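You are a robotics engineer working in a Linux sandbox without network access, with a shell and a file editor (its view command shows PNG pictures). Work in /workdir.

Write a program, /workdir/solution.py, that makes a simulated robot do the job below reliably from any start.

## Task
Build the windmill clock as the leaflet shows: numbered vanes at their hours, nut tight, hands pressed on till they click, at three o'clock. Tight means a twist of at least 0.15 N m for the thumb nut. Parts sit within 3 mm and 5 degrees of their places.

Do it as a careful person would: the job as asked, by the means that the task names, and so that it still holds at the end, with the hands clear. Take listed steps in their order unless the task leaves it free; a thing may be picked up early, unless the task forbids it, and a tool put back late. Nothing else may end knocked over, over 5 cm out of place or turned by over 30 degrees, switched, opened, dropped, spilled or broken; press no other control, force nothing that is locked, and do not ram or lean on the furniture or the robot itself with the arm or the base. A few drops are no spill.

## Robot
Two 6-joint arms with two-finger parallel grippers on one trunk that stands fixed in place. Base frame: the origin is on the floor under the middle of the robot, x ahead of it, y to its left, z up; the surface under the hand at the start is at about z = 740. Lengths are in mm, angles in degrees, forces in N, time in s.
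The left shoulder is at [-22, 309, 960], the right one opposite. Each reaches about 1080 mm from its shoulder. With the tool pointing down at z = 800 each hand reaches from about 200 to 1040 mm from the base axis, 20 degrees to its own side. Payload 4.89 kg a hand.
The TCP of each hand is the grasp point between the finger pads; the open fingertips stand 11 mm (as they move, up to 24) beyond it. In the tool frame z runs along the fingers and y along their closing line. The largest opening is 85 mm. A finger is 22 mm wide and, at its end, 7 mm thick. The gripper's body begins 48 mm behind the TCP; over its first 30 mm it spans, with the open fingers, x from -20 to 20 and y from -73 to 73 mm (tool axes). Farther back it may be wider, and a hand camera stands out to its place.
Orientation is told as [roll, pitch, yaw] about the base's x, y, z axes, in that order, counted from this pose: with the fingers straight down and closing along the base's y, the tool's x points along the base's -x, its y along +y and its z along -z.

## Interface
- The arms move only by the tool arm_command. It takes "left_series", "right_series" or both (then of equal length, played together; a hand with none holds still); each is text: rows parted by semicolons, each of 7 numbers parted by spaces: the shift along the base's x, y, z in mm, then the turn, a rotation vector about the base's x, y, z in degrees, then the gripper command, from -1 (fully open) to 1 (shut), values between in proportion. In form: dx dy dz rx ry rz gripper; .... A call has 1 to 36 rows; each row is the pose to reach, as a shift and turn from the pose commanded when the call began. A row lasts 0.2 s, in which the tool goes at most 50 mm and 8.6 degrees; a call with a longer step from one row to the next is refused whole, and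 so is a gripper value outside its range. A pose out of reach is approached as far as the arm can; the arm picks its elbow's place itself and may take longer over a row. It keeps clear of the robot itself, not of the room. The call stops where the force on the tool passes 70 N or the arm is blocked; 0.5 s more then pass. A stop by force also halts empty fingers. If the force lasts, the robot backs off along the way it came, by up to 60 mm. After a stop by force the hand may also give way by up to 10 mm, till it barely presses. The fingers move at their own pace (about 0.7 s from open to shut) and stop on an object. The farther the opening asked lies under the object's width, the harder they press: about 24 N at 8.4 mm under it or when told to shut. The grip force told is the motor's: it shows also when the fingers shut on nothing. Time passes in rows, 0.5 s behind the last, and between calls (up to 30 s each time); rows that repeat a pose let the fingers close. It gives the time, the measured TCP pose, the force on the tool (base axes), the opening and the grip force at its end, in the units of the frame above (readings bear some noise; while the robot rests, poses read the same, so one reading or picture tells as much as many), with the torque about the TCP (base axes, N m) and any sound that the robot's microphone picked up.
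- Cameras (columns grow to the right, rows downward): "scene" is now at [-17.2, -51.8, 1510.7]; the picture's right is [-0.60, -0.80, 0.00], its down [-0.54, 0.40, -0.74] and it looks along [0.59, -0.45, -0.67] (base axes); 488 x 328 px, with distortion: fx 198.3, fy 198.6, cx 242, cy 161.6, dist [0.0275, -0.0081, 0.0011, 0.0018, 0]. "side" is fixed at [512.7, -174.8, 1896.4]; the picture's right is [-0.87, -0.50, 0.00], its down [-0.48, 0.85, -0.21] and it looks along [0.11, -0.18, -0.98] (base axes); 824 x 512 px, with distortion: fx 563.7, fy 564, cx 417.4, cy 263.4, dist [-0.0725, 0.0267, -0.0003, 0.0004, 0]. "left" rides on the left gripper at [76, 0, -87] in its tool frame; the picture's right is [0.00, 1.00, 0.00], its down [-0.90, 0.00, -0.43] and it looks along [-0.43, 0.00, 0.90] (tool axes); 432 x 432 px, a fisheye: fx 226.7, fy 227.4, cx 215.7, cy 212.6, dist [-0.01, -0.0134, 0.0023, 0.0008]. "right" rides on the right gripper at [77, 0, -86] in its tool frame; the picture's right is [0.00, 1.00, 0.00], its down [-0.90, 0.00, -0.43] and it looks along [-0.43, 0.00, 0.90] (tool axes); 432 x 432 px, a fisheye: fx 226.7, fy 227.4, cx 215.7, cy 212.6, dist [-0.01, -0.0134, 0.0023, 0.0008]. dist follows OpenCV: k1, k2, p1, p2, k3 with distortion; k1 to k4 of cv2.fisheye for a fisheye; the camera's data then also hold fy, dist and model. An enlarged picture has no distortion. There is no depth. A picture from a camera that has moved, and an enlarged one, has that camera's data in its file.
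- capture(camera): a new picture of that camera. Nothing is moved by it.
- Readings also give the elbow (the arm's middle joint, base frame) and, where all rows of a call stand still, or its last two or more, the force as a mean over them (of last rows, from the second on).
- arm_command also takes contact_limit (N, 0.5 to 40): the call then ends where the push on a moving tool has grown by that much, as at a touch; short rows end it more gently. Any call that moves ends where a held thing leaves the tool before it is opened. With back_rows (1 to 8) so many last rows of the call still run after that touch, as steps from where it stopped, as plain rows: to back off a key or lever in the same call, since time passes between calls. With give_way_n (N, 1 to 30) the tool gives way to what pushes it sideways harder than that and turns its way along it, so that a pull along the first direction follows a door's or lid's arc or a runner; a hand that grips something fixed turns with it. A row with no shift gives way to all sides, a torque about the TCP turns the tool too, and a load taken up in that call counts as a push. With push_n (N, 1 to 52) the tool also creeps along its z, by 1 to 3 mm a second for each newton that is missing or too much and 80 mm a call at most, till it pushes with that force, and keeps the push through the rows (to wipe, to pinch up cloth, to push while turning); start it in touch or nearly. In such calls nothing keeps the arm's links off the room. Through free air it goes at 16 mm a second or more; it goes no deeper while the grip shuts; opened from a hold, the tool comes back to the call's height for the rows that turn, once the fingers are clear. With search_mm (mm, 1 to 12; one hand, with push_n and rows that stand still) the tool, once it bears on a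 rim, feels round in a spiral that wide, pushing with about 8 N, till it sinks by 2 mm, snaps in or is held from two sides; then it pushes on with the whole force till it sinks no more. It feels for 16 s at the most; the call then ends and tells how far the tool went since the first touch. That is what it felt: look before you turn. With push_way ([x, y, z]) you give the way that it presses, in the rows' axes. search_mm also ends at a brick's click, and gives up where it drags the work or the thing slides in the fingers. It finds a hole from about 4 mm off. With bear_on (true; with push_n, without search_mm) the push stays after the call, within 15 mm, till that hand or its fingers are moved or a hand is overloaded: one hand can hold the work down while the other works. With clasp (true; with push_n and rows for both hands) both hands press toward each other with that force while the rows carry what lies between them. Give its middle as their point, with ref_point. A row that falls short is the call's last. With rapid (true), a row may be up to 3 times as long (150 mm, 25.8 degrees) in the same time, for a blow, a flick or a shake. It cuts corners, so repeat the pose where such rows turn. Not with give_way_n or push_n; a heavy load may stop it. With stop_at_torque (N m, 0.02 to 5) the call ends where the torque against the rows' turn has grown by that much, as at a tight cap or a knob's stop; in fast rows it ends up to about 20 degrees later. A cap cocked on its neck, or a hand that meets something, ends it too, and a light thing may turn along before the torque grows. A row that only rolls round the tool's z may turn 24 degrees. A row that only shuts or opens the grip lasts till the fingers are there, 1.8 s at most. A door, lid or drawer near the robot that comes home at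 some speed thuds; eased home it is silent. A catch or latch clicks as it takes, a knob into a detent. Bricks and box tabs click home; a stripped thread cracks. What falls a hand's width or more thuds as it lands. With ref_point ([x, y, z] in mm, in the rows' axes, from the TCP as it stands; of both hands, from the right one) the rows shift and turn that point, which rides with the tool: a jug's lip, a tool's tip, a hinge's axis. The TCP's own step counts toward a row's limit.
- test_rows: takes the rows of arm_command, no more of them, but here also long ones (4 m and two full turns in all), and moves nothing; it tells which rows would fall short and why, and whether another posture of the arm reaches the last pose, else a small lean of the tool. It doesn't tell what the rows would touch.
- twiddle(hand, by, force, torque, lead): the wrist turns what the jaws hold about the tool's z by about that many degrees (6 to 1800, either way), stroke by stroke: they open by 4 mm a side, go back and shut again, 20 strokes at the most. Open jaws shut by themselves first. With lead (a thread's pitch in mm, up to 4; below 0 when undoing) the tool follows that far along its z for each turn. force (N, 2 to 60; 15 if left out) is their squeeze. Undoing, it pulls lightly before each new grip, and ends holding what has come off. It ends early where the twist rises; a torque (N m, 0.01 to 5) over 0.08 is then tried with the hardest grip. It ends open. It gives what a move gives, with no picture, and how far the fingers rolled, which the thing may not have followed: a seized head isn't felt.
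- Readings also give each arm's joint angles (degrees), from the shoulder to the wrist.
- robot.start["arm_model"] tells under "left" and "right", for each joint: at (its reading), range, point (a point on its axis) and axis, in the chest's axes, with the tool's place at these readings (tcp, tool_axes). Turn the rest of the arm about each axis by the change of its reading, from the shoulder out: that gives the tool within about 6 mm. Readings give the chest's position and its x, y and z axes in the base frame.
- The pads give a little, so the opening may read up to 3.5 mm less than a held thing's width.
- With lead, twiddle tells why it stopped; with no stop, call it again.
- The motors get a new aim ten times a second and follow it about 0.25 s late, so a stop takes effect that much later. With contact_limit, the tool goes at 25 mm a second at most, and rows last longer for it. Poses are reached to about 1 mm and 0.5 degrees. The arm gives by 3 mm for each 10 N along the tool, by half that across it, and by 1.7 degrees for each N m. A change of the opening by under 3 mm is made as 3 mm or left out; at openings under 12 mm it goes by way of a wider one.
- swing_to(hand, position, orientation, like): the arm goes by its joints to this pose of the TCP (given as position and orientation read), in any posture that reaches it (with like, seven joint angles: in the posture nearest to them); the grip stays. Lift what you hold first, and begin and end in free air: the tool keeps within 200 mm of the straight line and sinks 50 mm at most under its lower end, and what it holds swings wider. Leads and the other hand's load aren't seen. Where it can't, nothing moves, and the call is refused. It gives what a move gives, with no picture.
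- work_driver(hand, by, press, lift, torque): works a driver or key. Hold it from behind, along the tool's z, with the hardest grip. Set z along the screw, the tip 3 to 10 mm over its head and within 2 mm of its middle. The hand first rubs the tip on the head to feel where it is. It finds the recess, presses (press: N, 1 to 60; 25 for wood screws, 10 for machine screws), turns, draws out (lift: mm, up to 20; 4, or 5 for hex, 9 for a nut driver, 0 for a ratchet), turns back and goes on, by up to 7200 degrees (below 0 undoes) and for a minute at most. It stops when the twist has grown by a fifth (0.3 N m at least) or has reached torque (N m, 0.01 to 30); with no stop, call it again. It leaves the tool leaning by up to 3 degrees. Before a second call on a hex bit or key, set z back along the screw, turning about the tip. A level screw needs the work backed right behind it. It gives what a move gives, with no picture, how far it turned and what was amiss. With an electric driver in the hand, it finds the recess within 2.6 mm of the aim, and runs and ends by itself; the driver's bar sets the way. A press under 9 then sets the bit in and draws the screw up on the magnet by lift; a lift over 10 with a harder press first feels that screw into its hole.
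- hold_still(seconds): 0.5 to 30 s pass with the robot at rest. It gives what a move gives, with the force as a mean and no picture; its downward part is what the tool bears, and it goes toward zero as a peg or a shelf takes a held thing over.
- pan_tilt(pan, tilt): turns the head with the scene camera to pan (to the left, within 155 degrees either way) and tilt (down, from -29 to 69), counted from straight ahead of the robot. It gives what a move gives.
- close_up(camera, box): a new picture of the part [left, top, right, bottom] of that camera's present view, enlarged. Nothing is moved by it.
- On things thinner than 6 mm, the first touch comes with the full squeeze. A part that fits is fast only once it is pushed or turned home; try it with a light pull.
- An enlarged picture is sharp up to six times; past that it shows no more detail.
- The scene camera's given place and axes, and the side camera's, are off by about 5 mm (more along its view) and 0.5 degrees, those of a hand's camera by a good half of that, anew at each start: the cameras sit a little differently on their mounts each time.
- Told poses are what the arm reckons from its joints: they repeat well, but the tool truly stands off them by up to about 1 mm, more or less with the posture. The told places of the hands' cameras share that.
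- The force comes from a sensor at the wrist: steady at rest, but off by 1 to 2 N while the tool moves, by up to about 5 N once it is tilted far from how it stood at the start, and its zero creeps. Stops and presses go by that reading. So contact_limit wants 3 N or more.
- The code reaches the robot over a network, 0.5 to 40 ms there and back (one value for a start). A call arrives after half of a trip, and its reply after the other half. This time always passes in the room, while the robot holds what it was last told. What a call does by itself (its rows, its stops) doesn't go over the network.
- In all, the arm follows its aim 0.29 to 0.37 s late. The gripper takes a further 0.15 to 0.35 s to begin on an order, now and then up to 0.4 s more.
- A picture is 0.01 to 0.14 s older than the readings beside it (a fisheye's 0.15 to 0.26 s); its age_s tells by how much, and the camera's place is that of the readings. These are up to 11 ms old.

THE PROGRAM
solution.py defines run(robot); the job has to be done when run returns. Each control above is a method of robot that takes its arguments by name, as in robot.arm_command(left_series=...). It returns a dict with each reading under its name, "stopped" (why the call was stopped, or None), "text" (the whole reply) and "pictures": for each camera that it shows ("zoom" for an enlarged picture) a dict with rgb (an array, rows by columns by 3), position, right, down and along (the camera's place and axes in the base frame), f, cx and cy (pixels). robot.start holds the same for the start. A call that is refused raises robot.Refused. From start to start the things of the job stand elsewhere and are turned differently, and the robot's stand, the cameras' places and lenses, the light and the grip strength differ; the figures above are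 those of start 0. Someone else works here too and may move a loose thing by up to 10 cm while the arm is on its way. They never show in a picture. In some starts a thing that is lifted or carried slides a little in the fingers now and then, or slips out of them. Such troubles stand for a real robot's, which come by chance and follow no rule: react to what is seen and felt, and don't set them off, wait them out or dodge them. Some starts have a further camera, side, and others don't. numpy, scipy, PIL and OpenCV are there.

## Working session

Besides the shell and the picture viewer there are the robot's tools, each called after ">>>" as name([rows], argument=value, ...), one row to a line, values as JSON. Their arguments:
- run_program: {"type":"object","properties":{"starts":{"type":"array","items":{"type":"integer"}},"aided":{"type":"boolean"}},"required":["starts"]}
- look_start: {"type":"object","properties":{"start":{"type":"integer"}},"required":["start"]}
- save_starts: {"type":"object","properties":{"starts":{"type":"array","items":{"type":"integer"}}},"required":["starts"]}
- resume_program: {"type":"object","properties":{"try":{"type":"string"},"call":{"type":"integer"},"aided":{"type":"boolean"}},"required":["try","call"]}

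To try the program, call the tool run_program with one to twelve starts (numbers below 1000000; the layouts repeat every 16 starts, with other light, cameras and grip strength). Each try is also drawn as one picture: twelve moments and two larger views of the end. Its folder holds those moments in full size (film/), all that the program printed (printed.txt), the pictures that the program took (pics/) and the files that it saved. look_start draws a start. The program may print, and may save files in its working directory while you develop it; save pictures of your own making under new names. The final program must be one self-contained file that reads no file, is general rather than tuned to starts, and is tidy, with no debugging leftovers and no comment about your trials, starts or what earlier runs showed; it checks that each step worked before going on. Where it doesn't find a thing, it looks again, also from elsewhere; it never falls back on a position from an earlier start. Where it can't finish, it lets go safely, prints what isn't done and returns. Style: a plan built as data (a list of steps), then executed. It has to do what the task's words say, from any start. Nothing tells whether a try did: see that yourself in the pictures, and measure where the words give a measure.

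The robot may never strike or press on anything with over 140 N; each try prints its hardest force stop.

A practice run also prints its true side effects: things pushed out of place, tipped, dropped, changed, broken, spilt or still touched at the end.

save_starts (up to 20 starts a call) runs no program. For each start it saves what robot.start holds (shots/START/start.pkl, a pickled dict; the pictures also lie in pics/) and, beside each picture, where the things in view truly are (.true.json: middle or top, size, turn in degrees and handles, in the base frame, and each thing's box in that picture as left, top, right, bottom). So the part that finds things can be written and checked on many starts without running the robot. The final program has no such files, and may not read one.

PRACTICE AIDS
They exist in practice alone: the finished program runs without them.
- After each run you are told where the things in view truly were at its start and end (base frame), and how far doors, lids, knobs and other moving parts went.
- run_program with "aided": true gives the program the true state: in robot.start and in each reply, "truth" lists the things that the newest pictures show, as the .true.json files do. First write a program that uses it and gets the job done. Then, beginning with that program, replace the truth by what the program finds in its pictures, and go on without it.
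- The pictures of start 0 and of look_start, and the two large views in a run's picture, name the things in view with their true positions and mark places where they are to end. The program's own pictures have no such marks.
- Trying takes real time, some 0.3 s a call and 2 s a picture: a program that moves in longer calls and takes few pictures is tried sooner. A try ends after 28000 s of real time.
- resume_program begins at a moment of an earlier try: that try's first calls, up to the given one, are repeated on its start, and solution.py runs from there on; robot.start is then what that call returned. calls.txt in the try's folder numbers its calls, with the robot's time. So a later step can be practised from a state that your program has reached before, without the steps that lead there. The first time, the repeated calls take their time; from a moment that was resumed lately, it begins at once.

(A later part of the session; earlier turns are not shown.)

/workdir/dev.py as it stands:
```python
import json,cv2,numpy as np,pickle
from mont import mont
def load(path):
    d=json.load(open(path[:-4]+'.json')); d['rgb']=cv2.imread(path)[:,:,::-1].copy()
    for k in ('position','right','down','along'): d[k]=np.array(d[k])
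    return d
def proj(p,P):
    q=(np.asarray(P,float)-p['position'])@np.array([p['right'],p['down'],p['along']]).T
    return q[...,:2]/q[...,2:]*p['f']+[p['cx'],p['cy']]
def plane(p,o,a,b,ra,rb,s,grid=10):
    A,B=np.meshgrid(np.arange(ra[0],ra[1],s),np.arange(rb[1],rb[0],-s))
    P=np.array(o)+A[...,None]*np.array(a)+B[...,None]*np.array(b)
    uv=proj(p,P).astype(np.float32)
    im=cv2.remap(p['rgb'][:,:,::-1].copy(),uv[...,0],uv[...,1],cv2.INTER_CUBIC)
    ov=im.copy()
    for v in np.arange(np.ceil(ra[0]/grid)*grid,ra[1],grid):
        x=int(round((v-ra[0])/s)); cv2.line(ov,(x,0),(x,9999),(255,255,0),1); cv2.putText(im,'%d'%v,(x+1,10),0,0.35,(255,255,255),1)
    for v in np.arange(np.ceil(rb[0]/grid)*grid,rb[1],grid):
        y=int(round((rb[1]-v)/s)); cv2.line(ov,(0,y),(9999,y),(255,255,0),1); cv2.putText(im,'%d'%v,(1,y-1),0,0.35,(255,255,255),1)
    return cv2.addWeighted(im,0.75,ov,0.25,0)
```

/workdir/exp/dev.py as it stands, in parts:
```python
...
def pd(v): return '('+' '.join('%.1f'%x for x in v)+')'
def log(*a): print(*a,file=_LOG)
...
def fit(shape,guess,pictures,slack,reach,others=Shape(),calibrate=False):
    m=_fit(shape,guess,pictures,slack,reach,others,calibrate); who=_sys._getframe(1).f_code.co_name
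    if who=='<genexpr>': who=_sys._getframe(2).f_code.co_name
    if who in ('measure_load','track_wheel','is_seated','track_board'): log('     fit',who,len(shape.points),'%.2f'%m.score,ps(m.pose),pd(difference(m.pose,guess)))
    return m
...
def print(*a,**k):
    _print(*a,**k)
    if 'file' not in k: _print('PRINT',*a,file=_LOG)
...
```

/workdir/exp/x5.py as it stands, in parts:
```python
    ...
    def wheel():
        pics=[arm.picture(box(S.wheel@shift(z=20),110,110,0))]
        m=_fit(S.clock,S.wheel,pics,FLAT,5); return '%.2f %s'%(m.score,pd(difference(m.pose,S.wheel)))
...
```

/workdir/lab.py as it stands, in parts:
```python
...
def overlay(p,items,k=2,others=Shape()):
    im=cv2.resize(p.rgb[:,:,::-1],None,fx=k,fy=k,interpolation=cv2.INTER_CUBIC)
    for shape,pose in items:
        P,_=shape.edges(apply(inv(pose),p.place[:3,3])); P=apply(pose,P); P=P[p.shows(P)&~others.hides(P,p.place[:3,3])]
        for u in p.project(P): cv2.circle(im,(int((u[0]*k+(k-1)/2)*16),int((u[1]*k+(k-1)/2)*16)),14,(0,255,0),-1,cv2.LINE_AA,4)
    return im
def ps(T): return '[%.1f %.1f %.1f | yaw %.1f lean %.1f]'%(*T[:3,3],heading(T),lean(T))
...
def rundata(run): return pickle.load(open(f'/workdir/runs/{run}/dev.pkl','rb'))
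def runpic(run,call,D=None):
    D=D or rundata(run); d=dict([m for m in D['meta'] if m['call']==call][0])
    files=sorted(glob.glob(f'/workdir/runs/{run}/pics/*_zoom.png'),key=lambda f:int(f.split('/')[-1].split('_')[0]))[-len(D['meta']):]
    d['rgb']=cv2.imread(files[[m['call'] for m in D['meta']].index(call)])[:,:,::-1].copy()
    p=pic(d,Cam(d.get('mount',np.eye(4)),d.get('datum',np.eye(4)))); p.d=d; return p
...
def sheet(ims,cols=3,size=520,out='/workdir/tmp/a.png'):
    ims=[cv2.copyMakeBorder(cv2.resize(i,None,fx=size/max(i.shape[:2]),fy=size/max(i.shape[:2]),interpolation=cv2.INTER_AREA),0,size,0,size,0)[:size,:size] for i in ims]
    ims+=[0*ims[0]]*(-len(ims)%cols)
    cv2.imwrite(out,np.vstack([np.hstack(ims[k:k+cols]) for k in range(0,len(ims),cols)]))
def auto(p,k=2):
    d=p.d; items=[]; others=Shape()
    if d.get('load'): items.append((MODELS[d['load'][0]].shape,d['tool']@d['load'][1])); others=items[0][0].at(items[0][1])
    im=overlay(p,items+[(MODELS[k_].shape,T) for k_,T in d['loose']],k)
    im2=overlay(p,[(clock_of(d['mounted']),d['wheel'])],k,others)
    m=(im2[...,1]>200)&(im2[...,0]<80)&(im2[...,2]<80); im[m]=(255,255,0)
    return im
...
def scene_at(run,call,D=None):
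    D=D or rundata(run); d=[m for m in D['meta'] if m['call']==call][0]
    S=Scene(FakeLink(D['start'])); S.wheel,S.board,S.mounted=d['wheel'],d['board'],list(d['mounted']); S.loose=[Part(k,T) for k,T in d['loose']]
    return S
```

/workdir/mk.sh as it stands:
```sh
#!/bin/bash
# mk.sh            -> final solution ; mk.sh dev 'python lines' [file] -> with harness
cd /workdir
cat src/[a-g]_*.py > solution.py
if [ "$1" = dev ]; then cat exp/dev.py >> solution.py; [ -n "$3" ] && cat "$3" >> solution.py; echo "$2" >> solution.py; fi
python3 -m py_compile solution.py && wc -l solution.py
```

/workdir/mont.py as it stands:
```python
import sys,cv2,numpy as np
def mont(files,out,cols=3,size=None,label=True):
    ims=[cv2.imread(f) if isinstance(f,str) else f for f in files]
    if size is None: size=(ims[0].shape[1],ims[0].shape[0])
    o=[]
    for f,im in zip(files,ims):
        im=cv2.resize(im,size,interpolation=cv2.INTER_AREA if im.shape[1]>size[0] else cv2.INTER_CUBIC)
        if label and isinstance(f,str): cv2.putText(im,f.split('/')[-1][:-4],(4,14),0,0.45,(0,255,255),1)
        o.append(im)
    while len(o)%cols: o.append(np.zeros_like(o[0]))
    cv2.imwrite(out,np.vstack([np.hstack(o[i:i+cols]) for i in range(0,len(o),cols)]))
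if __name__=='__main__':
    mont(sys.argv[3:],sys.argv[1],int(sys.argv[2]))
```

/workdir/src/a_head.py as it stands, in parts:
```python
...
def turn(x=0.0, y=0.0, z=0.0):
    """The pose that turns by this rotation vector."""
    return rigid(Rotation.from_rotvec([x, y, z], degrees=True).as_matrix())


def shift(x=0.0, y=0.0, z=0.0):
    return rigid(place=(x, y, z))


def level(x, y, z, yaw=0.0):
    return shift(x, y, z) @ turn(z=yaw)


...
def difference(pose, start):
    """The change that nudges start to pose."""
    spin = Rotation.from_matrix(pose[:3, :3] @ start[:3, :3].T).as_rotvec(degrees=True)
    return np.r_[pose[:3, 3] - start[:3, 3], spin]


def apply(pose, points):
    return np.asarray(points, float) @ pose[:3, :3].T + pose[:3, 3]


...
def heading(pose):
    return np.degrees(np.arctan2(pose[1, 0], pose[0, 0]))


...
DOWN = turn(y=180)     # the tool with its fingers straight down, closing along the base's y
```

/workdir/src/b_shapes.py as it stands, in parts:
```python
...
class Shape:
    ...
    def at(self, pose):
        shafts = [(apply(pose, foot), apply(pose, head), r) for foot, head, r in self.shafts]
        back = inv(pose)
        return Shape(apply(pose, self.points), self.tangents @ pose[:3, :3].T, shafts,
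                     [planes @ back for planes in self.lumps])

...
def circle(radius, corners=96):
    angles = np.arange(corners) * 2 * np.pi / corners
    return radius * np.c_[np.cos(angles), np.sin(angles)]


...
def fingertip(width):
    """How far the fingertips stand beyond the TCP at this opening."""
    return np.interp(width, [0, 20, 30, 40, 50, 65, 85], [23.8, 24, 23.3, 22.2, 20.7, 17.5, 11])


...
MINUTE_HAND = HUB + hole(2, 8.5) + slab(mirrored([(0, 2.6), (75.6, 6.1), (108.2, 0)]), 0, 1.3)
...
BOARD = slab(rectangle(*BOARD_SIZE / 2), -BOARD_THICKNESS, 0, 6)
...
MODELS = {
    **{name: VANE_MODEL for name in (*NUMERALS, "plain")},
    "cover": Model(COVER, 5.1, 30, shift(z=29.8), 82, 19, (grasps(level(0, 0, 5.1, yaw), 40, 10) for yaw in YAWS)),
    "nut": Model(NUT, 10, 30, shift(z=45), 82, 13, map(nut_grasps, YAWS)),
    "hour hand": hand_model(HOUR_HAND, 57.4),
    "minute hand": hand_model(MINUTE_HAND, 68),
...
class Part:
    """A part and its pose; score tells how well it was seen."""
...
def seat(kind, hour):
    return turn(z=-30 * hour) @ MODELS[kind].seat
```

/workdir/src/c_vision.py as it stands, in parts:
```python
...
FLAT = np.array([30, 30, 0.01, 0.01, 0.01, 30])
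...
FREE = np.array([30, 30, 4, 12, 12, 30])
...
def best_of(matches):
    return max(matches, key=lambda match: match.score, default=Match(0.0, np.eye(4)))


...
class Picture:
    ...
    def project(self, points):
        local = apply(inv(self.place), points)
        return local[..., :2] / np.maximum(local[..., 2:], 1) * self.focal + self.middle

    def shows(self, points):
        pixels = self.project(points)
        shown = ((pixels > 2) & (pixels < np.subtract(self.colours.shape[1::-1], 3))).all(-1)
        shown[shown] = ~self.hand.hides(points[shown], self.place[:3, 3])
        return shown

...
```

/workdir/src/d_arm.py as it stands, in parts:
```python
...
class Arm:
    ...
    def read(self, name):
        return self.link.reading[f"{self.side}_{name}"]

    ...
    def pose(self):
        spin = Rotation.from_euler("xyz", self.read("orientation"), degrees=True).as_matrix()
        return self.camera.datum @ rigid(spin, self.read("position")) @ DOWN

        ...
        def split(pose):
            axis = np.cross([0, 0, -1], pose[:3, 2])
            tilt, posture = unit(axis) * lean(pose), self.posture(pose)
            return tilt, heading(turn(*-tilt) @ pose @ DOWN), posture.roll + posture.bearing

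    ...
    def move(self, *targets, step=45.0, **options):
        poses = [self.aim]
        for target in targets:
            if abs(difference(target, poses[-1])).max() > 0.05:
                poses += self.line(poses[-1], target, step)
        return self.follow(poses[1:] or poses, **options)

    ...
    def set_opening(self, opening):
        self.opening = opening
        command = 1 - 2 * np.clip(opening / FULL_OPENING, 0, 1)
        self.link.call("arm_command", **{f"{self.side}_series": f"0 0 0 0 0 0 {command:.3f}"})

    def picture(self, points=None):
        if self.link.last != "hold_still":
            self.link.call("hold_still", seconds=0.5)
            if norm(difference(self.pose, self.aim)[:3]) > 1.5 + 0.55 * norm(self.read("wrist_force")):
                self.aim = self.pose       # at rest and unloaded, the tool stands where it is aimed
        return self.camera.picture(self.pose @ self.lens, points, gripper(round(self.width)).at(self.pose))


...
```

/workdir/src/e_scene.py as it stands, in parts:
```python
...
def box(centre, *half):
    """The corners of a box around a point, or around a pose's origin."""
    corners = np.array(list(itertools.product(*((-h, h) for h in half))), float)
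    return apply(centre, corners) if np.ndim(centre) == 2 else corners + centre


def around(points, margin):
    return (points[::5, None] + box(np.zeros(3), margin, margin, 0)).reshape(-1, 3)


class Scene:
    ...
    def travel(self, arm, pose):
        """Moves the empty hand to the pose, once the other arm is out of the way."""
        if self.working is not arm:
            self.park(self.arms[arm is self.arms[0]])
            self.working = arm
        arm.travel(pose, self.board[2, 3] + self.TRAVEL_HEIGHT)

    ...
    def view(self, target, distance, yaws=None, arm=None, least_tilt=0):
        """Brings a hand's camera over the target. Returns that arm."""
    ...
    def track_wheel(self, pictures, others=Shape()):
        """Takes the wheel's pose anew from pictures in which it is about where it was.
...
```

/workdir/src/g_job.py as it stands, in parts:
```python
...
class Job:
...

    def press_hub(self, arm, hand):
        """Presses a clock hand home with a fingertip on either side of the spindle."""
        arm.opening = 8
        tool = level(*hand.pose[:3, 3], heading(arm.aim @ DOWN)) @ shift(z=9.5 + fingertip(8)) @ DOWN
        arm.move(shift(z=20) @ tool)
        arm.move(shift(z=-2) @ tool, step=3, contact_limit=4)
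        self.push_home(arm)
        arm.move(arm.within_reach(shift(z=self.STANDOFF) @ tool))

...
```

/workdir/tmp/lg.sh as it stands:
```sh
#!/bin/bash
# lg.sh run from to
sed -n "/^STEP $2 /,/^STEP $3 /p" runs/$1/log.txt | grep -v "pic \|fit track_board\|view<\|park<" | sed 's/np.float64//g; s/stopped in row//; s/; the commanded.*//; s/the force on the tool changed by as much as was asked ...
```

```bash
cd /workdir; sed -n '/^STEP 21/,$p' runs/055_start325/log.txt | grep -n "fit is_seated\|is_seated\|pic" | sed -n '25,70p' | cut -c1-170; cat > tmp/x.py <<'EOF'
from lab import *
run='055_start325'; D=rundata(run)
ms=[m for m in D['meta'] if 496<m['call']<560]
print([(m['call'],m['tag'][:8]) for m in ms])
ims=[]
for c in (498,505,511):
    p=runpic(run,c,D); ims+=[p.rgb[:,:,::-1],auto(p)]
sheet(ims,2,620)
EOF
python3 < tmp/x.py
```

```text
29:  == is_seated (('cover', 12), True) cpu 0.0
30:#544 pic right confirms<amiss
31:  == is_seated (('nut', 12), True) cpu 0.0
32:#545 pic right confirms<amiss
33:  == is_seated (('hour hand', 3), np.True_) cpu 0.0
34:#546 pic right confirms<amiss
35:  == is_seated (('minute hand', 12), np.False_) cpu 0.0
38:#550 pic right amiss<check_parts
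41:#551 pic right confirms<amiss
42:  == is_seated (('minute hand', 12), np.False_) cpu 0.0
45:#555 pic right amiss<check_parts
48:#556 pic right confirms<amiss
49:  == is_seated (('minute hand', 12), np.False_) cpu 0.0
53:#559 pic right find_wheel<recover
57:#562 pic right amiss<check_parts
60:#563 pic right confirms<amiss
61:  == is_seated (('III', 3), np.True_) cpu 0.0
62:#564 pic right confirms<amiss
63:  == is_seated (('VI', 6), np.True_) cpu 0.0
64:#565 pic right confirms<amiss
65:  == is_seated (('IX', 9), np.True_) cpu 0.0
66:#566 pic right confirms<amiss
67:  == is_seated (('plain', 1), np.True_) cpu 0.0
68:#567 pic right confirms<amiss
69:  == is_seated (('plain', 2), np.True_) cpu 0.0
70:#568 pic right confirms<amiss
71:  == is_seated (('plain', 4), np.True_) cpu 0.0
72:#569 pic right confirms<amiss
73:  == is_seated (('plain', 5), np.True_) cpu 0.0
74:#570 pic right confirms<amiss
75:  == is_seated (('plain', 7), np.True_) cpu 0.0
76:#571 pic right confirms<amiss
77:  == is_seated (('plain', 8), np.True_) cpu 0.0
78:#572 pic right confirms<amiss
79:  == is_seated (('plain', 10), np.True_) cpu 0.0
80:#573 pic right confirms<amiss
81:  == is_seated (('plain', 11), np.True_) cpu 0.0
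82:#574 pic right confirms<amiss
83:  == is_seated (('cover', 12), True) cpu 0.0
84:#575 pic right confirms<amiss
85:  == is_seated (('nut', 12), True) cpu 0.0
86:#576 pic right confirms<amiss
87:  == is_seated (('hour hand', 3), np.True_) cpu 0.0
88:#577 pic right confirms<amiss
89:  == is_seated (('minute hand', 12), np.False_) cpu 0.0
92:#581 pic right amiss<check_parts
[(498, 'examine<'), (505, 'measure_'), (508, 'measure_'), (511, 'measure_'), (528, 'find_whe'), (531, 'amiss<ch'), (532, 'confirms'), (533, 'confirms'), (534, 'confirms'), (535, 'confirms'), (536, 'confirms'), (537, 'confirms'), (538, 'confirms'), (539, 'confirms'), (540, 'confirms'), (541, 'confirms'), (542, 'confirms'), (543, 'confirms'), (544, 'confirms'), (545, 'confirms'), (546, 'confirms'), (550, 'amiss<ch'), (551, 'confirms'), (555, 'amiss<ch'), (556, 'confirms'), (559, 'find_whe')]
```

View /workdir/tmp/a.png

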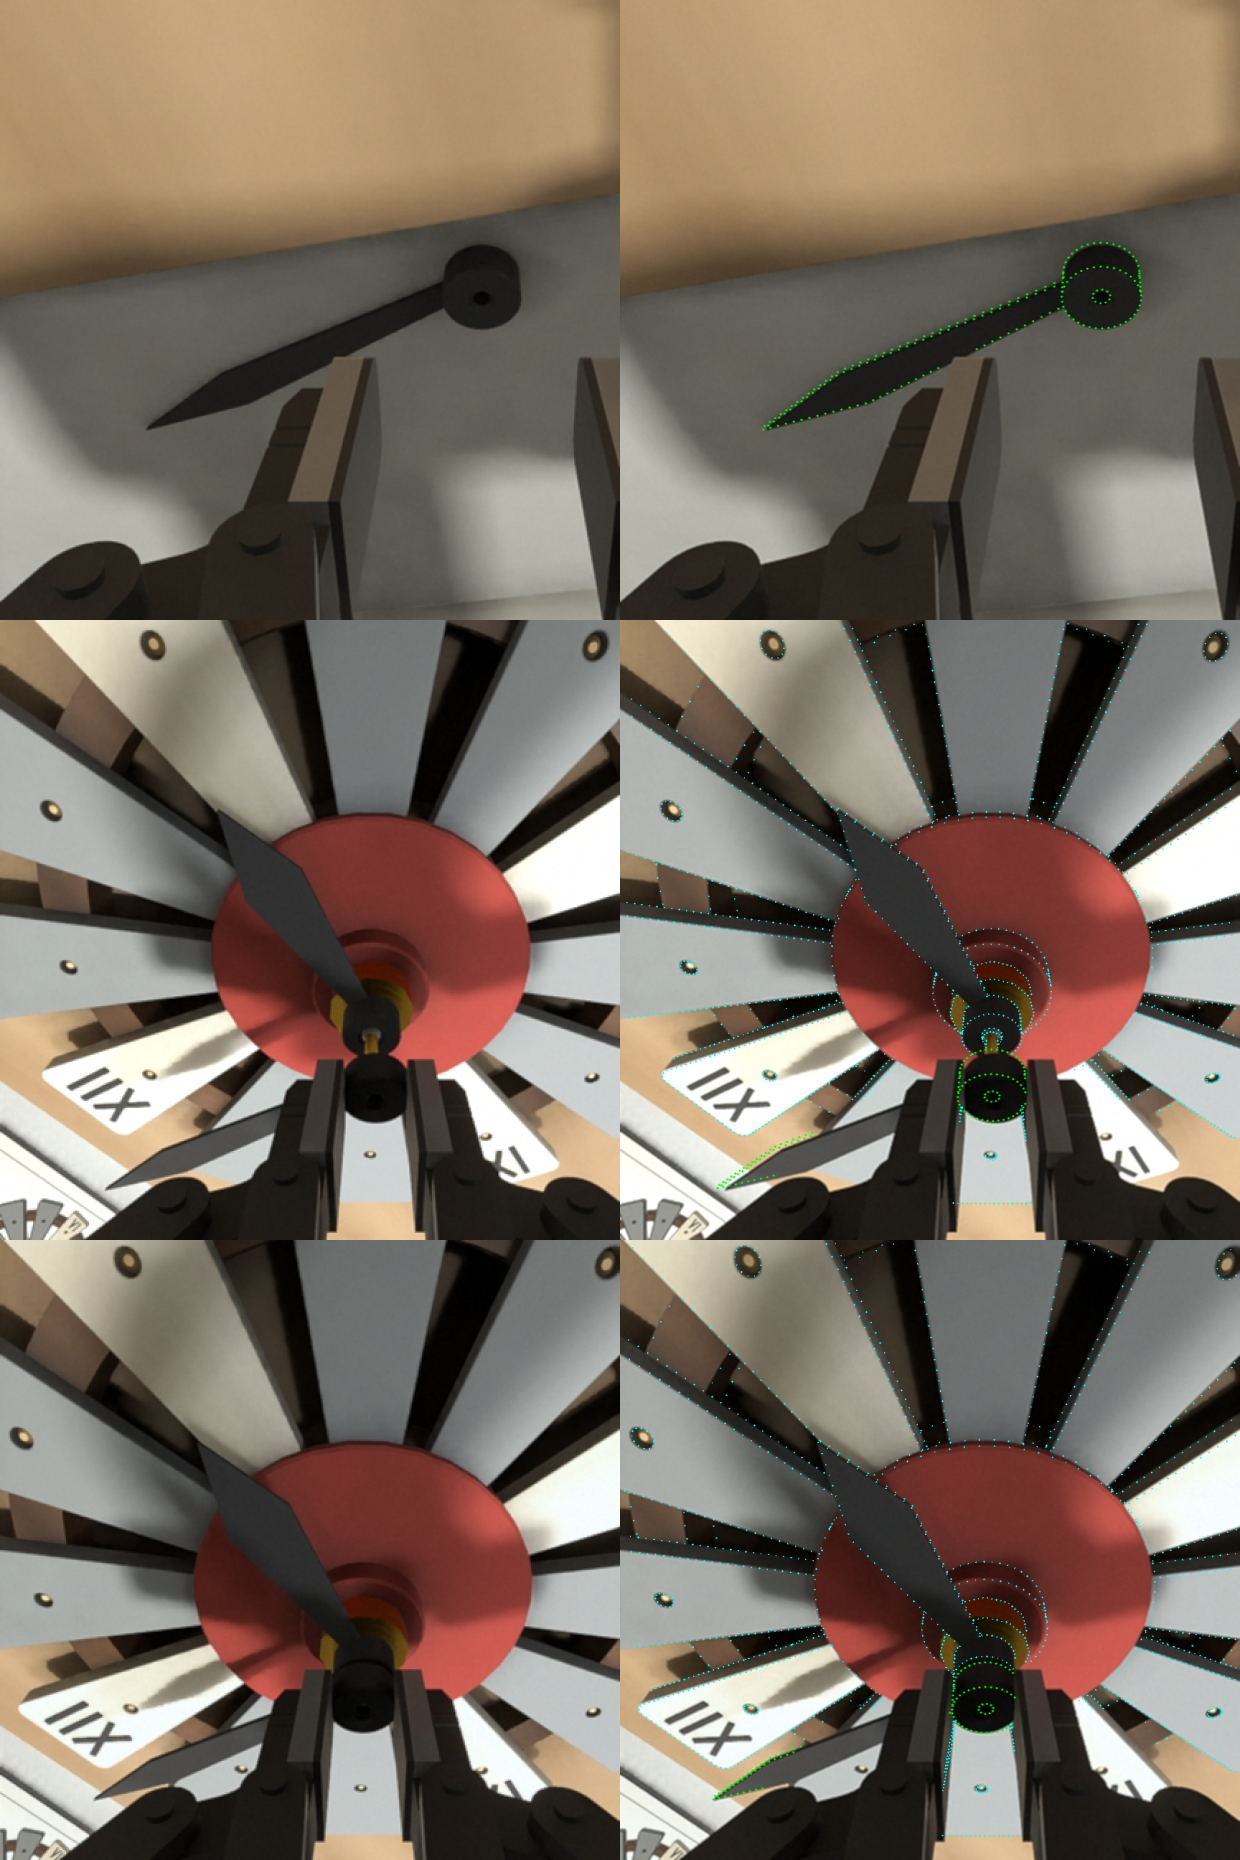

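```bash
cd /workdir; cat > tmp/x.py <<'EOF'
from lab import *
run='055_start325'; D=rundata(run)
ims=[]
for c in (505,511):
    p=runpic(run,c,D); d=p.d; sh=MINUTE_HAND; L=d['tool']@d['load'][1]
    print(c,ps(L),ps(d['tool']))
    for yaw in (-5,0,3,5,7):
        for slack,name in ((FLAT,'flat'),(FREE,'free')):
            m=fit(sh,L@turn(z=yaw),[p],slack,5); print('  ',yaw,name,round(m.score,2),ps(m.pose),difference(m.pose,L).round(1))
    for yaw in (0,5):
        im=cv2.resize(p.rgb[:,:,::-1],None,fx=4,fy=4,interpolation=cv2.INTER_CUBIC)
        P=apply(L@turn(z=yaw),sh.points)
        for u,s in zip(p.project(P),p.shows(P)): cv2.circle(im,(int(u[0]*4+1.5),int(u[1]*4+1.5)),1,(0,255,0) if s else (0,0,255),-1)
        u=p.project(P); x0,y0=(u.min(0)*4-40).astype(int).clip(0); x1,y1=(u.max(0)*4+40).astype(int)
        ims.append(im[y0:y1,x0:x1])
cv2.imwrite('tmp/a.png',np.vstack([cv2.resize(i,(1100,int(1100*i.shape[0]/i.shape[1]))) for i in ims[2:]]))
p=runpic(run,546,D); m=fit(MINUTE_HAND,p.d['wheel']@seat('minute hand',12),[p],FLAT,8); print(m.score,ps(m.pose),ps(p.d['wheel']))
EOF
python3 < tmp/x.py
```

```text
505 [798.6 35.2 831.2 | yaw 0.2 lean 0.3] [796.2 30.7 859.9 | yaw -119.4 lean 11.5]
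   -5 flat 0.28 [798.7 36.5 831.2 | yaw -8.0 lean 0.3] [ 0.1  1.3 -0.  -0.  -0.  -8.2]
   -5 free 0.35 [799.5 39.1 828.6 | yaw -8.0 lean 1.3] [ 0.9  3.9 -2.6 -0.2  1.  -8.1]
   0 flat 0.57 [798.8 36.4 831.2 | yaw 0.6 lean 0.3] [ 0.1  1.2 -0.  -0.   0.   0.4]
   0 free 0.64 [799.7 39.0 828.6 | yaw -0.6 lean 1.5] [ 1.   3.8 -2.5 -1.1 -1.1 -0.7]
   3 flat 0.57 [798.8 36.4 831.2 | yaw 0.6 lean 0.3] [ 0.1  1.2 -0.   0.   0.   0.4]
   3 free 0.63 [799.6 39.0 828.7 | yaw -0.6 lean 1.5] [ 1.   3.8 -2.5 -1.  -1.2 -0.8]
   5 flat 0.27 [798.2 36.8 831.2 | yaw -10.0 lean 0.3] [ -0.4   1.6  -0.    0.    0.  -10.1]
   5 free 0.28 [799.1 38.6 829.1 | yaw -11.2 lean 3.5] [  0.5   3.4  -2.    0.2   3.3 -11.4]
   7 flat 0.62 [798.3 36.7 831.2 | yaw 5.5 lean 0.3] [-0.3  1.4  0.   0.   0.   5.3]
   7 free 0.29 [799.1 38.7 829.1 | yaw -11.7 lean 2.6] [  0.5   3.4  -2.1  -0.    2.4 -11.8]
511 [798.8 35.5 817.7 | yaw 0.3 lean 0.2] [797.0 29.3 846.4 | yaw -119.4 lean 11.6]
   -5 flat 0.39 [799.3 35.4 817.7 | yaw -3.7 lean 0.2] [ 0.5 -0.  -0.  -0.  -0.  -4. ]
   -5 free 0.49 [799.2 35.9 817.1 | yaw 0.5 lean 7.3] [ 0.4  0.5 -0.6  2.4  6.9  0. ]
   0 flat 0.61 [799.4 35.4 817.7 | yaw 0.6 lean 0.2] [ 0.5 -0.1 -0.  -0.  -0.   0.2]
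   0 free 0.63 [800.4 36.9 815.9 | yaw -0.4 lean 1.7] [ 1.6  1.4 -1.8 -1.2 -1.1 -0.7]
   3 flat 0.61 [799.4 35.4 817.7 | yaw 0.6 lean 0.2] [ 0.5 -0.1 -0.   0.   0.   0.3]
   3 free 0.64 [800.4 36.9 815.9 | yaw -0.3 lean 1.8] [ 1.6  1.4 -1.8 -1.3 -1.1 -0.6]
   5 flat 0.55 [799.3 35.4 817.7 | yaw 6.5 lean 0.2] [ 0.5 -0.  -0.   0.   0.   6.2]
   5 free 0.29 [800.1 36.4 816.4 | yaw -12.2 lean 1.8] [  1.2   0.9  -1.3  -1.6   0.2 -12.5]
   7 flat 0.32 [799.3 35.4 817.7 | yaw -8.4 lean 0.2] [ 0.5 -0.1 -0.   0.   0.  -8.7]
   7 free 0.29 [800.1 36.3 816.4 | yaw -12.5 lean 2.0] [  1.3   0.8  -1.3  -1.8  -0.6 -12.8]
0.7780079626334896 [834.3 35.0 817.0 | yaw 4.8 lean 0.0] [834.3 35.1 749.0 | yaw -0.2 lean 0.0]
```

View /workdir/tmp/a.png

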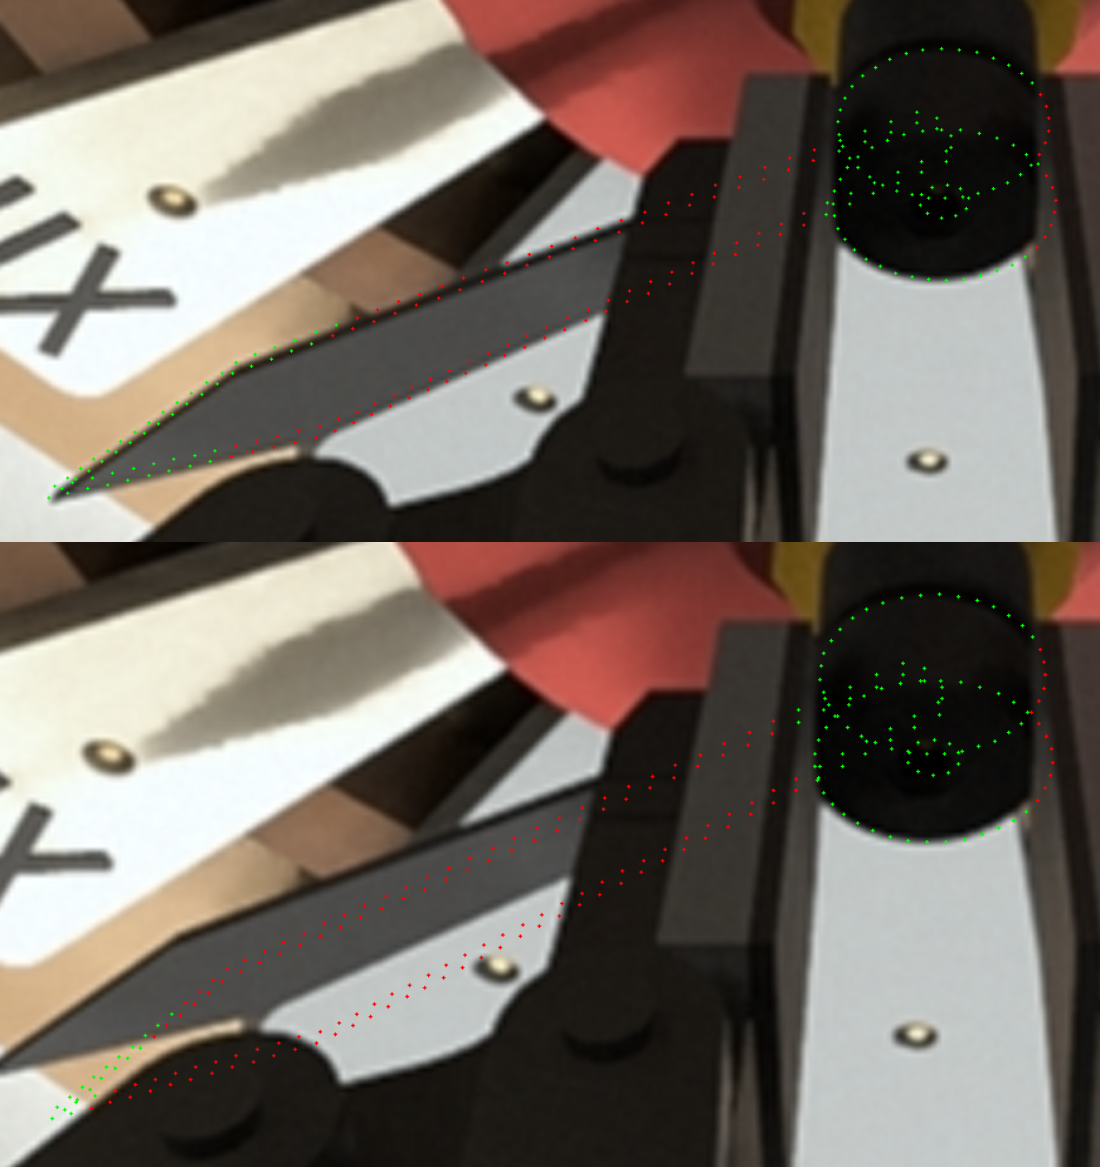

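```bash
cd /workdir; cat > tmp/x.py <<'EOF'
from lab import *
import re
runs=sorted(r.split('/')[-1] for r in glob.glob('/workdir/runs/05[025]_*')+glob.glob('/workdir/runs/04[6-9]_*'))
rows=[]
for run in runs:
    try: D=rundata(run); log=open(f'/workdir/runs/{run}/log.txt').read()
    except Exception: continue
    ms=[m for m in D['meta'] if m['tag'].startswith('confirms') and ('minute hand',12) in m['mounted']]
    if len(ms)<15: continue
    for kind,hour,m,step in (('hour hand',3,ms[13],18),('minute hand',12,ms[14],19)):
        p=runpic(run,m['call'],D); S=m['wheel']@seat(kind,hour)
        f=best_of(fit(MODELS[kind].shape,S@turn(z=y),[p],FLAT,4) for y in (-4,0,4))
        seg=log[log.rindex(f'STEP {step} '):log.index(f'STEP {step+1} ')]
        g=re.findall(r"== choose .*?'(?:left|right)', '\[(.*?)\]'",seg)[-1]
        pt=re.findall(r'== point \((.*?)\)',seg)
        zs=re.findall(r'(?:settle|push_home|point)<.*?\([-\d.]+ [-\d.]+ ([\d.]+)\) .*? F \((.*?)\)',seg)
        rows.append((abs(difference(f.pose,S)[5]),run,kind,round(difference(f.pose,S)[5],1),round(f.score,2),g,pt and pt[-1].split()[-1],round(float(zs[0][0])-float(zs[-1][0]),1),zs[-2][1] if len(zs)>1 else '','press_hub' in seg))
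for r in sorted(rows,reverse=True)[:28]: print(*r[1:])
print(len(rows))
import collections
by=collections.defaultdict(list)
for r in rows: by[abs(round(float(r[5].split('yaw')[1].split()[0])))].append((r[0],r[7]))
for k,v in sorted(by.items()): v=np.array(v); print(k,len(v),'err mean/max',v[:,0].mean().round(2),v[:,0].max().round(1),'drop',v[:,1].mean().round(1),v[:,1].max())
EOF
python3 < tmp/x.py
```

```text
055_start325 minute hand 5.0 0.78 -2.5 -4.3 28.7 | yaw -120.0 lean 12.0 0.6 3.2 -5.0 -1.1 16.9 False
050_start216 minute hand 1.4 0.67 0.0 -0.0 25.5 | yaw -0.0 lean 0.0 0.4 7.3 -6.7 2.7 16.5 False
047_start164 hour hand 1.3 0.64 -0.0 0.0 25.5 | yaw 180.0 lean 0.0 0.7 -7.6 -2.7 -2.1 16.7 True
049_start203 hour hand 1.2 0.59 -0.0 0.0 25.5 | yaw 180.0 lean 0.0 0.7 0.8 -4.9 -3.2 18.1 False
047_start165 minute hand 1.2 0.77 -2.5 -4.3 28.7 | yaw -120.0 lean 12.0 0.1 1.4 -2.8 -1.3 14.7 False
047_start163 minute hand 1.0 0.76 -0.0 0.0 25.5 | yaw 180.0 lean 0.0 0.7 1.1 -5.6 -2.2 16.4 False
055_start346 minute hand 0.9 0.75 0.0 -0.0 25.5 | yaw -0.0 lean 0.0 0.8 1.2 -5.7 1.4 15.9 False
055_start346 hour hand 0.9 0.6 -0.0 0.0 25.5 | yaw 180.0 lean 0.0 0.6 2.5 -6.9 -0.1 17.6 False
048_start190 hour hand 0.8 0.61 -0.0 0.0 25.5 | yaw 180.0 lean 0.0 0.6 11.5 1.7 -5.9 30.0 False
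046_start154 hour hand 0.8 0.59 -0.0 0.0 25.5 | yaw 180.0 lean 0.0 0.6 0.9 -5.8 0.6 16.0 False
049_start202 hour hand 0.8 0.65 -0.0 0.0 25.5 | yaw 180.0 lean 0.0 0.6 1.4 -2.9 2.1 14.9 False
055_start331 hour hand 0.8 0.61 -0.0 0.0 25.5 | yaw 180.0 lean 0.0 0.7 1.2 -4.9 -2.1 17.3 False
049_start202 minute hand 0.8 0.75 0.0 -0.0 25.5 | yaw -0.0 lean 0.0 0.4 9.6 2.2 1.6 16.7 False
052_start246 hour hand 0.7 0.57 -0.0 0.0 25.5 | yaw 180.0 lean 0.0 0.3 1.1 -5.0 -3.5 17.3 False
048_start187 hour hand 0.7 0.61 -0.0 0.0 25.5 | yaw 180.0 lean 0.0 0.4 -6.4 -7.8 -3.0 21.2 True
055_start400 hour hand 0.7 0.63 -0.0 0.0 25.5 | yaw 180.0 lean 0.0 0.5 1.2 -3.1 0.2 15.5 False
049_start193 hour hand 0.7 0.56 -0.0 0.0 25.5 | yaw 180.0 lean 0.0 0.3 10.6 2.6 -4.4 15.5 False
047_start166 minute hand -0.7 0.77 -0.0 -3.2 28.4 | yaw 90.0 lean 9.0 -0.3 1.4 -4.4 -2.3 17.2 False
048_start188 minute hand -0.6 0.78 -2.5 4.3 28.7 | yaw 120.0 lean 12.0 0.1 0.8 -4.4 -3.7 16.9 False
048_start176 minute hand 0.6 0.76 -0.0 0.0 25.5 | yaw 180.0 lean 0.0 0.8 1.4 -0.3 -1.3 13.4 False
052_start242 hour hand 0.6 0.59 -0.0 0.0 25.5 | yaw 180.0 lean 0.0 0.2 1.5 -4.8 -5.2 17.2 False
050_start214 hour hand 0.6 0.6 -0.0 0.0 25.5 | yaw 180.0 lean 0.0 0.4 1.5 -6.6 -3.3 21.1 False
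047_start163 hour hand 0.6 0.59 -0.0 0.0 25.5 | yaw 180.0 lean 0.0 0.4 0.8 -5.1 -2.9 17.4 False
050_start222 hour hand 0.6 0.64 -0.0 0.0 25.5 | yaw 180.0 lean 0.0 0.3 -7.4 -4.3 -2.1 15.9 True
055_start384 minute hand 0.6 0.74 -0.0 0.0 25.5 | yaw 180.0 lean 0.0 0.6 1.5 -4.7 0.0 16.2 False
049_start199 minute hand -0.6 0.8 0.0 -0.0 25.5 | yaw -0.0 lean 0.0 0.2 -7.4 -4.1 -1.4 17.1 True
048_start182 hour hand 0.5 0.61 -0.0 0.0 25.5 | yaw 180.0 lean 0.0 0.7 1.3 -5.6 -3.1 16.6 False
050_start222 minute hand 0.5 0.74 3.8 -0.0 26.9 | yaw -0.0 lean 9.0 0.6 1.6 -2.4 -2.1 13.5 False
136
0 26 err mean/max 0.35 1.4 drop 1.8 9.8
90 19 err mean/max 0.31 0.7 drop 1.6 6.0
120 3 err mean/max 2.27 5.0 drop 1.8 3.2
180 88 err mean/max 0.35 1.3 drop 0.8 18.1
```

```bash
cd /workdir; cat > tmp/exp_turn.py <<'EOF'
RESUME=("055_start325",528)
def EXPERIMENT(job):
    scene=job.scene; arm=scene.working
    def look():
        out=[]
        a=scene.view(apply(scene.wheel,(0,0,30)),250,heading(scene.wheel)+np.array([0,30,-30]),least_tilt=20)
        scene.track_wheel([a.picture(box(scene.wheel@shift(z=25),150,150,0))])
        for kind,hour in (('hour hand',3),('minute hand',12)):
            P=Part(kind,scene.wheel@seat(kind,hour)); pics=[a.picture(around(P.points,15))]
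            f=best_of(fit(P.model.shape,P.pose@turn(z=y),pics,FLAT,4) for y in range(-12,13,4)); out.append(difference(f.pose,P.pose)[5])
            print(kind,round(f.score,2),pd(difference(f.pose,P.pose)))
        return out
    off=look()[1]
    tool=scene.wheel@seat('minute hand',12)@turn(z=off)@shift(z=3+fingertip(18))@DOWN
    arm.opening=30; scene.travel(arm,shift(z=30)@tool); arm.move(tool,step=5,contact_limit=5)
    arm.set_opening(0); print('w',arm.width,arm.read('torque'),arm.read('wrist_force'))
    for k in range(1,4):
        st=arm.move(tool@turn(z=off*k/3)); print(k,st,pd(difference(arm.pose,tool)),arm.read('torque'),arm.read('wrist_force'),job.link.heard)
    arm.set_opening(30); arm.move(shift(z=40)@arm.aim)
    look()
EOF
./mk.sh dev "$(cat tmp/exp_turn.py)"
```

```text
1971 solution.py
```

>>> resume_program(try="055_start325", call=528)

```text
start 325: the program ran to its end; ended at 870 s after 18 calls; force stops 0; side effects: none; picture: runs/056_start325/film.png
truly, at the start (base frame, mm): plain vane middle [750.0, -180.0, 753.0], turned -90.0 degrees; plain vane middle [750.0, 250.0, 753.0], turned -90.0 degrees; number three vane middle [910.0, 316.0, 754.0], turned 90.0 degrees; plain vane middle [750.0, -312.0, 753.0], turned -90.0 degrees; plain vane middle [750.0, 316.0, 753.0], turned 90.0 degrees; number six vane middle [750.0, -246.0, 754.0], turned 90.0 degrees; plain vane middle [689.0, 483.0, 754.0], turned -6.0 degrees; plain vane middle [910.0, 250.0, 753.0], turned -90.0 degrees; number nine vane middle [750.0, 382.0, 754.0], turned -90.0 degrees; plain vane middle [910.0, 382.0, 753.0], turned -90.0 degrees; plain vane middle [910.0, 448.0, 753.0], turned 90.0 degrees; hub cover middle [920.0, -215.0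, 757.0], turned -90.0 degrees; thumb nut middle [726.0, -386.0, 754.0], turned -176.0 degrees; hour hand middle [888.0, -315.0, 754.0], turned 0.0 degrees; minute hand middle [834.0, -452.0, 745.0], turned 108.0 degrees; clock frame middle [852.0, 35.0, 787.0], turned -90.0 degrees
truly, at the end (base frame, mm): plain vane middle [914.0, -11.0, 773.0], turned -120.0 degrees; plain vane middle [880.0, -44.0, 773.0], turned -150.0 degrees; number three vane middle [834.0, -56.0, 774.0], turned 180.0 degrees; plain vane middle [915.0, 81.0, 773.0], turned -61.0 degrees; plain vane middle [754.0, -9.0, 773.0], turned 119.0 degrees; number six vane middle [742.0, 37.0, 774.0], turned 89.0 degrees; plain vane middle [881.0, 115.0, 773.0], turned -31.0 degrees; plain vane middle [787.0, -43.0, 773.0], turned 149.0 degrees; number nine vane middle [835.0, 128.0, 774.0], turned 0.0 degrees; plain vane middle [789.0, 117.0, 773.0], turned 29.0 degrees; plain vane middle [755.0, 83.0, 773.0], turned 59.0 degrees; hub cover middle [835.0, 36.0, 786.0], turned -66.0 degrees; thumb nut middle [834.0, 36.0, 799.0], turned 159.0 degrees; hour hand middle [834.0, 4.0, 811.0], turned -90.0 degrees; minute hand middle [884.0, 40.0, 822.0], turned -86.0 degrees; clock frame middle [851.0, 36.0, 787.0], turned -91.0 degrees
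hour hand 0.61 (0.1 -0.0 -0.0 0.0 -0.0 0.2)
minute hand 0.78 (0.0 -0.0 -0.0 -0.0 0.0 5.0)
w 18.0 [-0.01, 0.02, 0.02] [0.2, -1.2, 0.5]
1 None (-0.6 0.6 -0.0 0.2 0.1 -1.1) [-0.04, 0.04, 0.11] [-2.0, -1.2, 0.6]       
2 None (-0.4 0.6 -0.3 0.2 0.2 -2.7) [0.0, 0.08, 0.13] [0.7, 0.1, 0.4]        
3 None (-0.4 0.7 -0.3 0.1 0.2 -4.6) [-0.07, 0.01, 0.1] [0.0, 0.4, 0.5]         
hour hand 0.6 (-0.1 -0.2 -0.0 0.0 -0.0 0.2)
minute hand 0.77 (0.0 0.0 -0.0 -0.0 0.0 5.0)
reached step 21 of 22 calls 546 t 869.1 real 1435
```

```bash
cd /workdir; cat > tmp/x.py <<'EOF'
from lab import *
import re,collections
runs=sorted(r.split('/')[-1] for r in glob.glob('/workdir/runs/05[025]_*')+glob.glob('/workdir/runs/04[0-9]_*'))
by=collections.defaultdict(list)
for run in runs:
    try: log=open(f'/workdir/runs/{run}/log.txt').read()
    except Exception: continue
    g=None
    for l in log.split('\n'):
        if '== choose' in l: g=re.findall(r"hand', \d+\).*?'(?:left|right)', '\[.*?yaw (\S+) lean (\S+)\]'",l)
        if g and 'set_opening<take' in l:
            by[abs(round(float(g[0][0])/30)*30)].append(float(re.findall(r' w (\S+)',l)[0])); g=None
for k,v in sorted(by.items()): print(k,len(v),np.percentile(v,[10,50,90]).round(2))
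run='055_start326'; D=rundata(run)
print([(m['call'],m['tag'][:16]) for m in D['meta'] if 447<m['call']<462])
ims=[]
for c in (450,453):
    p=runpic(run,c,D); S=scene_at(run,c,D); print(ps(S.board))
    b=BOARD.at(shift(z=-1.5)@S.board)
    for z in (740,744,749):
        m=best_of(fit(MINUTE_HAND,level(851,y,z,1.8),[p],FLAT,4,b) for y in (-474,-476)); print(c,z,round(m.score,2),ps(m.pose))
    ims+=[p.rgb[:,:,::-1],overlay(p,[(MINUTE_HAND,level(850.8,-474.7,740,1.8))],2)]
sheet(ims,2,600)
EOF
python3 < tmp/x.py; for r in 052_start246 052_start262 050_start214; do echo $r; tmp/lg.sh $r 19 20 170 | grep "==\|STOP" | head -14; done
```

```text
0 33 [17.3 18.  18.1]
30 2 [17.91 17.95 17.99]
60 2 [17.12 17.2  17.28]
90 23 [17.12 17.2  17.3 ]
120 6 [17.6 17.6 17.7]
150 1 [0. 0. 0.]
180 118 [17.1 17.2 18. ]
[(450, 'examine<approach'), (453, 'examine<inspect'), (456, 'examine<approach'), (459, 'examine<inspect')]
[820.7 -19.5 749.0 | yaw -0.4 lean 0.0]
450 740 0.93 [850.8 -474.7 740.0 | yaw 1.7 lean 0.0]
450 744 0.83 [850.7 -472.3 744.0 | yaw 1.8 lean 0.0]
450 749 0.23 [850.8 -474.7 749.0 | yaw 4.3 lean 0.0]
[820.7 -19.5 749.0 | yaw -0.4 lean 0.0]
453 740 0.8 [850.4 -475.0 740.0 | yaw 1.7 lean 0.0]
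453 744 0.77 [850.8 -475.4 744.0 | yaw 1.8 lean 0.0]
453 749 0.66 [851.2 -475.9 749.0 | yaw 2.0 lean 0.0]
052_start246
  == choose (('minute hand', 12), '[851.4 -475.2 740.0 | yaw 1.5 lean 0.0]', 'right', '[-0.0 -4.5 28.0 | yaw 90.0 lean 6.0]', 23.3, 18, 34, np.True_)
  == examine ('minute hand', '[851.7 -475.0 740.0 | yaw 1.4 lean 0.0]', (0.9), '(0.3 0.1 -0.0 -0.0 -0.0 -0.1)')
#466 t770/1576 arm_ r settle<press_hand {'contact_limit': 9} (810.6 -18.9 851.2) (0.0 -5.8 -88.3) w 17.3 F (0.5 -0.7 0.0) Mz 0.0  STOP  7 (right hand): 
  == settle 1.2
  == point (0.0 -0.0 1.2 0.2 -0.1 -0.3)
052_start262
  == choose (('minute hand', 12), '[850.4 -476.6 740.0 | yaw 1.1 lean 0.0]', 'right', '[-0.0 -0.2 28.4 | yaw 90.0 lean 9.0]', 18.2, 18, 34, np.True_)
  == examine ('minute hand', '[850.8 -475.6 740.0 | yaw 1.1 lean 0.0]', (0.68), '(0.5 1.0 0.0 0.0 0.0 -0.0)')
  == settle 0.8
  == point (0.3 -0.4 0.8 -0.2 -0.2 0.4)
050_start214
  == choose (('minute hand', 12), '[853.7 -475.0 740.0 | yaw 2.0 lean 0.0]', 'right', '[-0.0 -0.2 28.4 | yaw 90.0 lean 9.0]', 18.2, 18, 34, np.True_)
  == examine ('minute hand', '[852.1 -474.8 740.0 | yaw 1.6 lean 0.0]', (0.73), '(-1.6 0.1 0.0 -0.0 -0.0 -0.5)')
  == settle 1.1
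  == point (0.3 0.1 1.1 0.2 -0.1 0.6)
```

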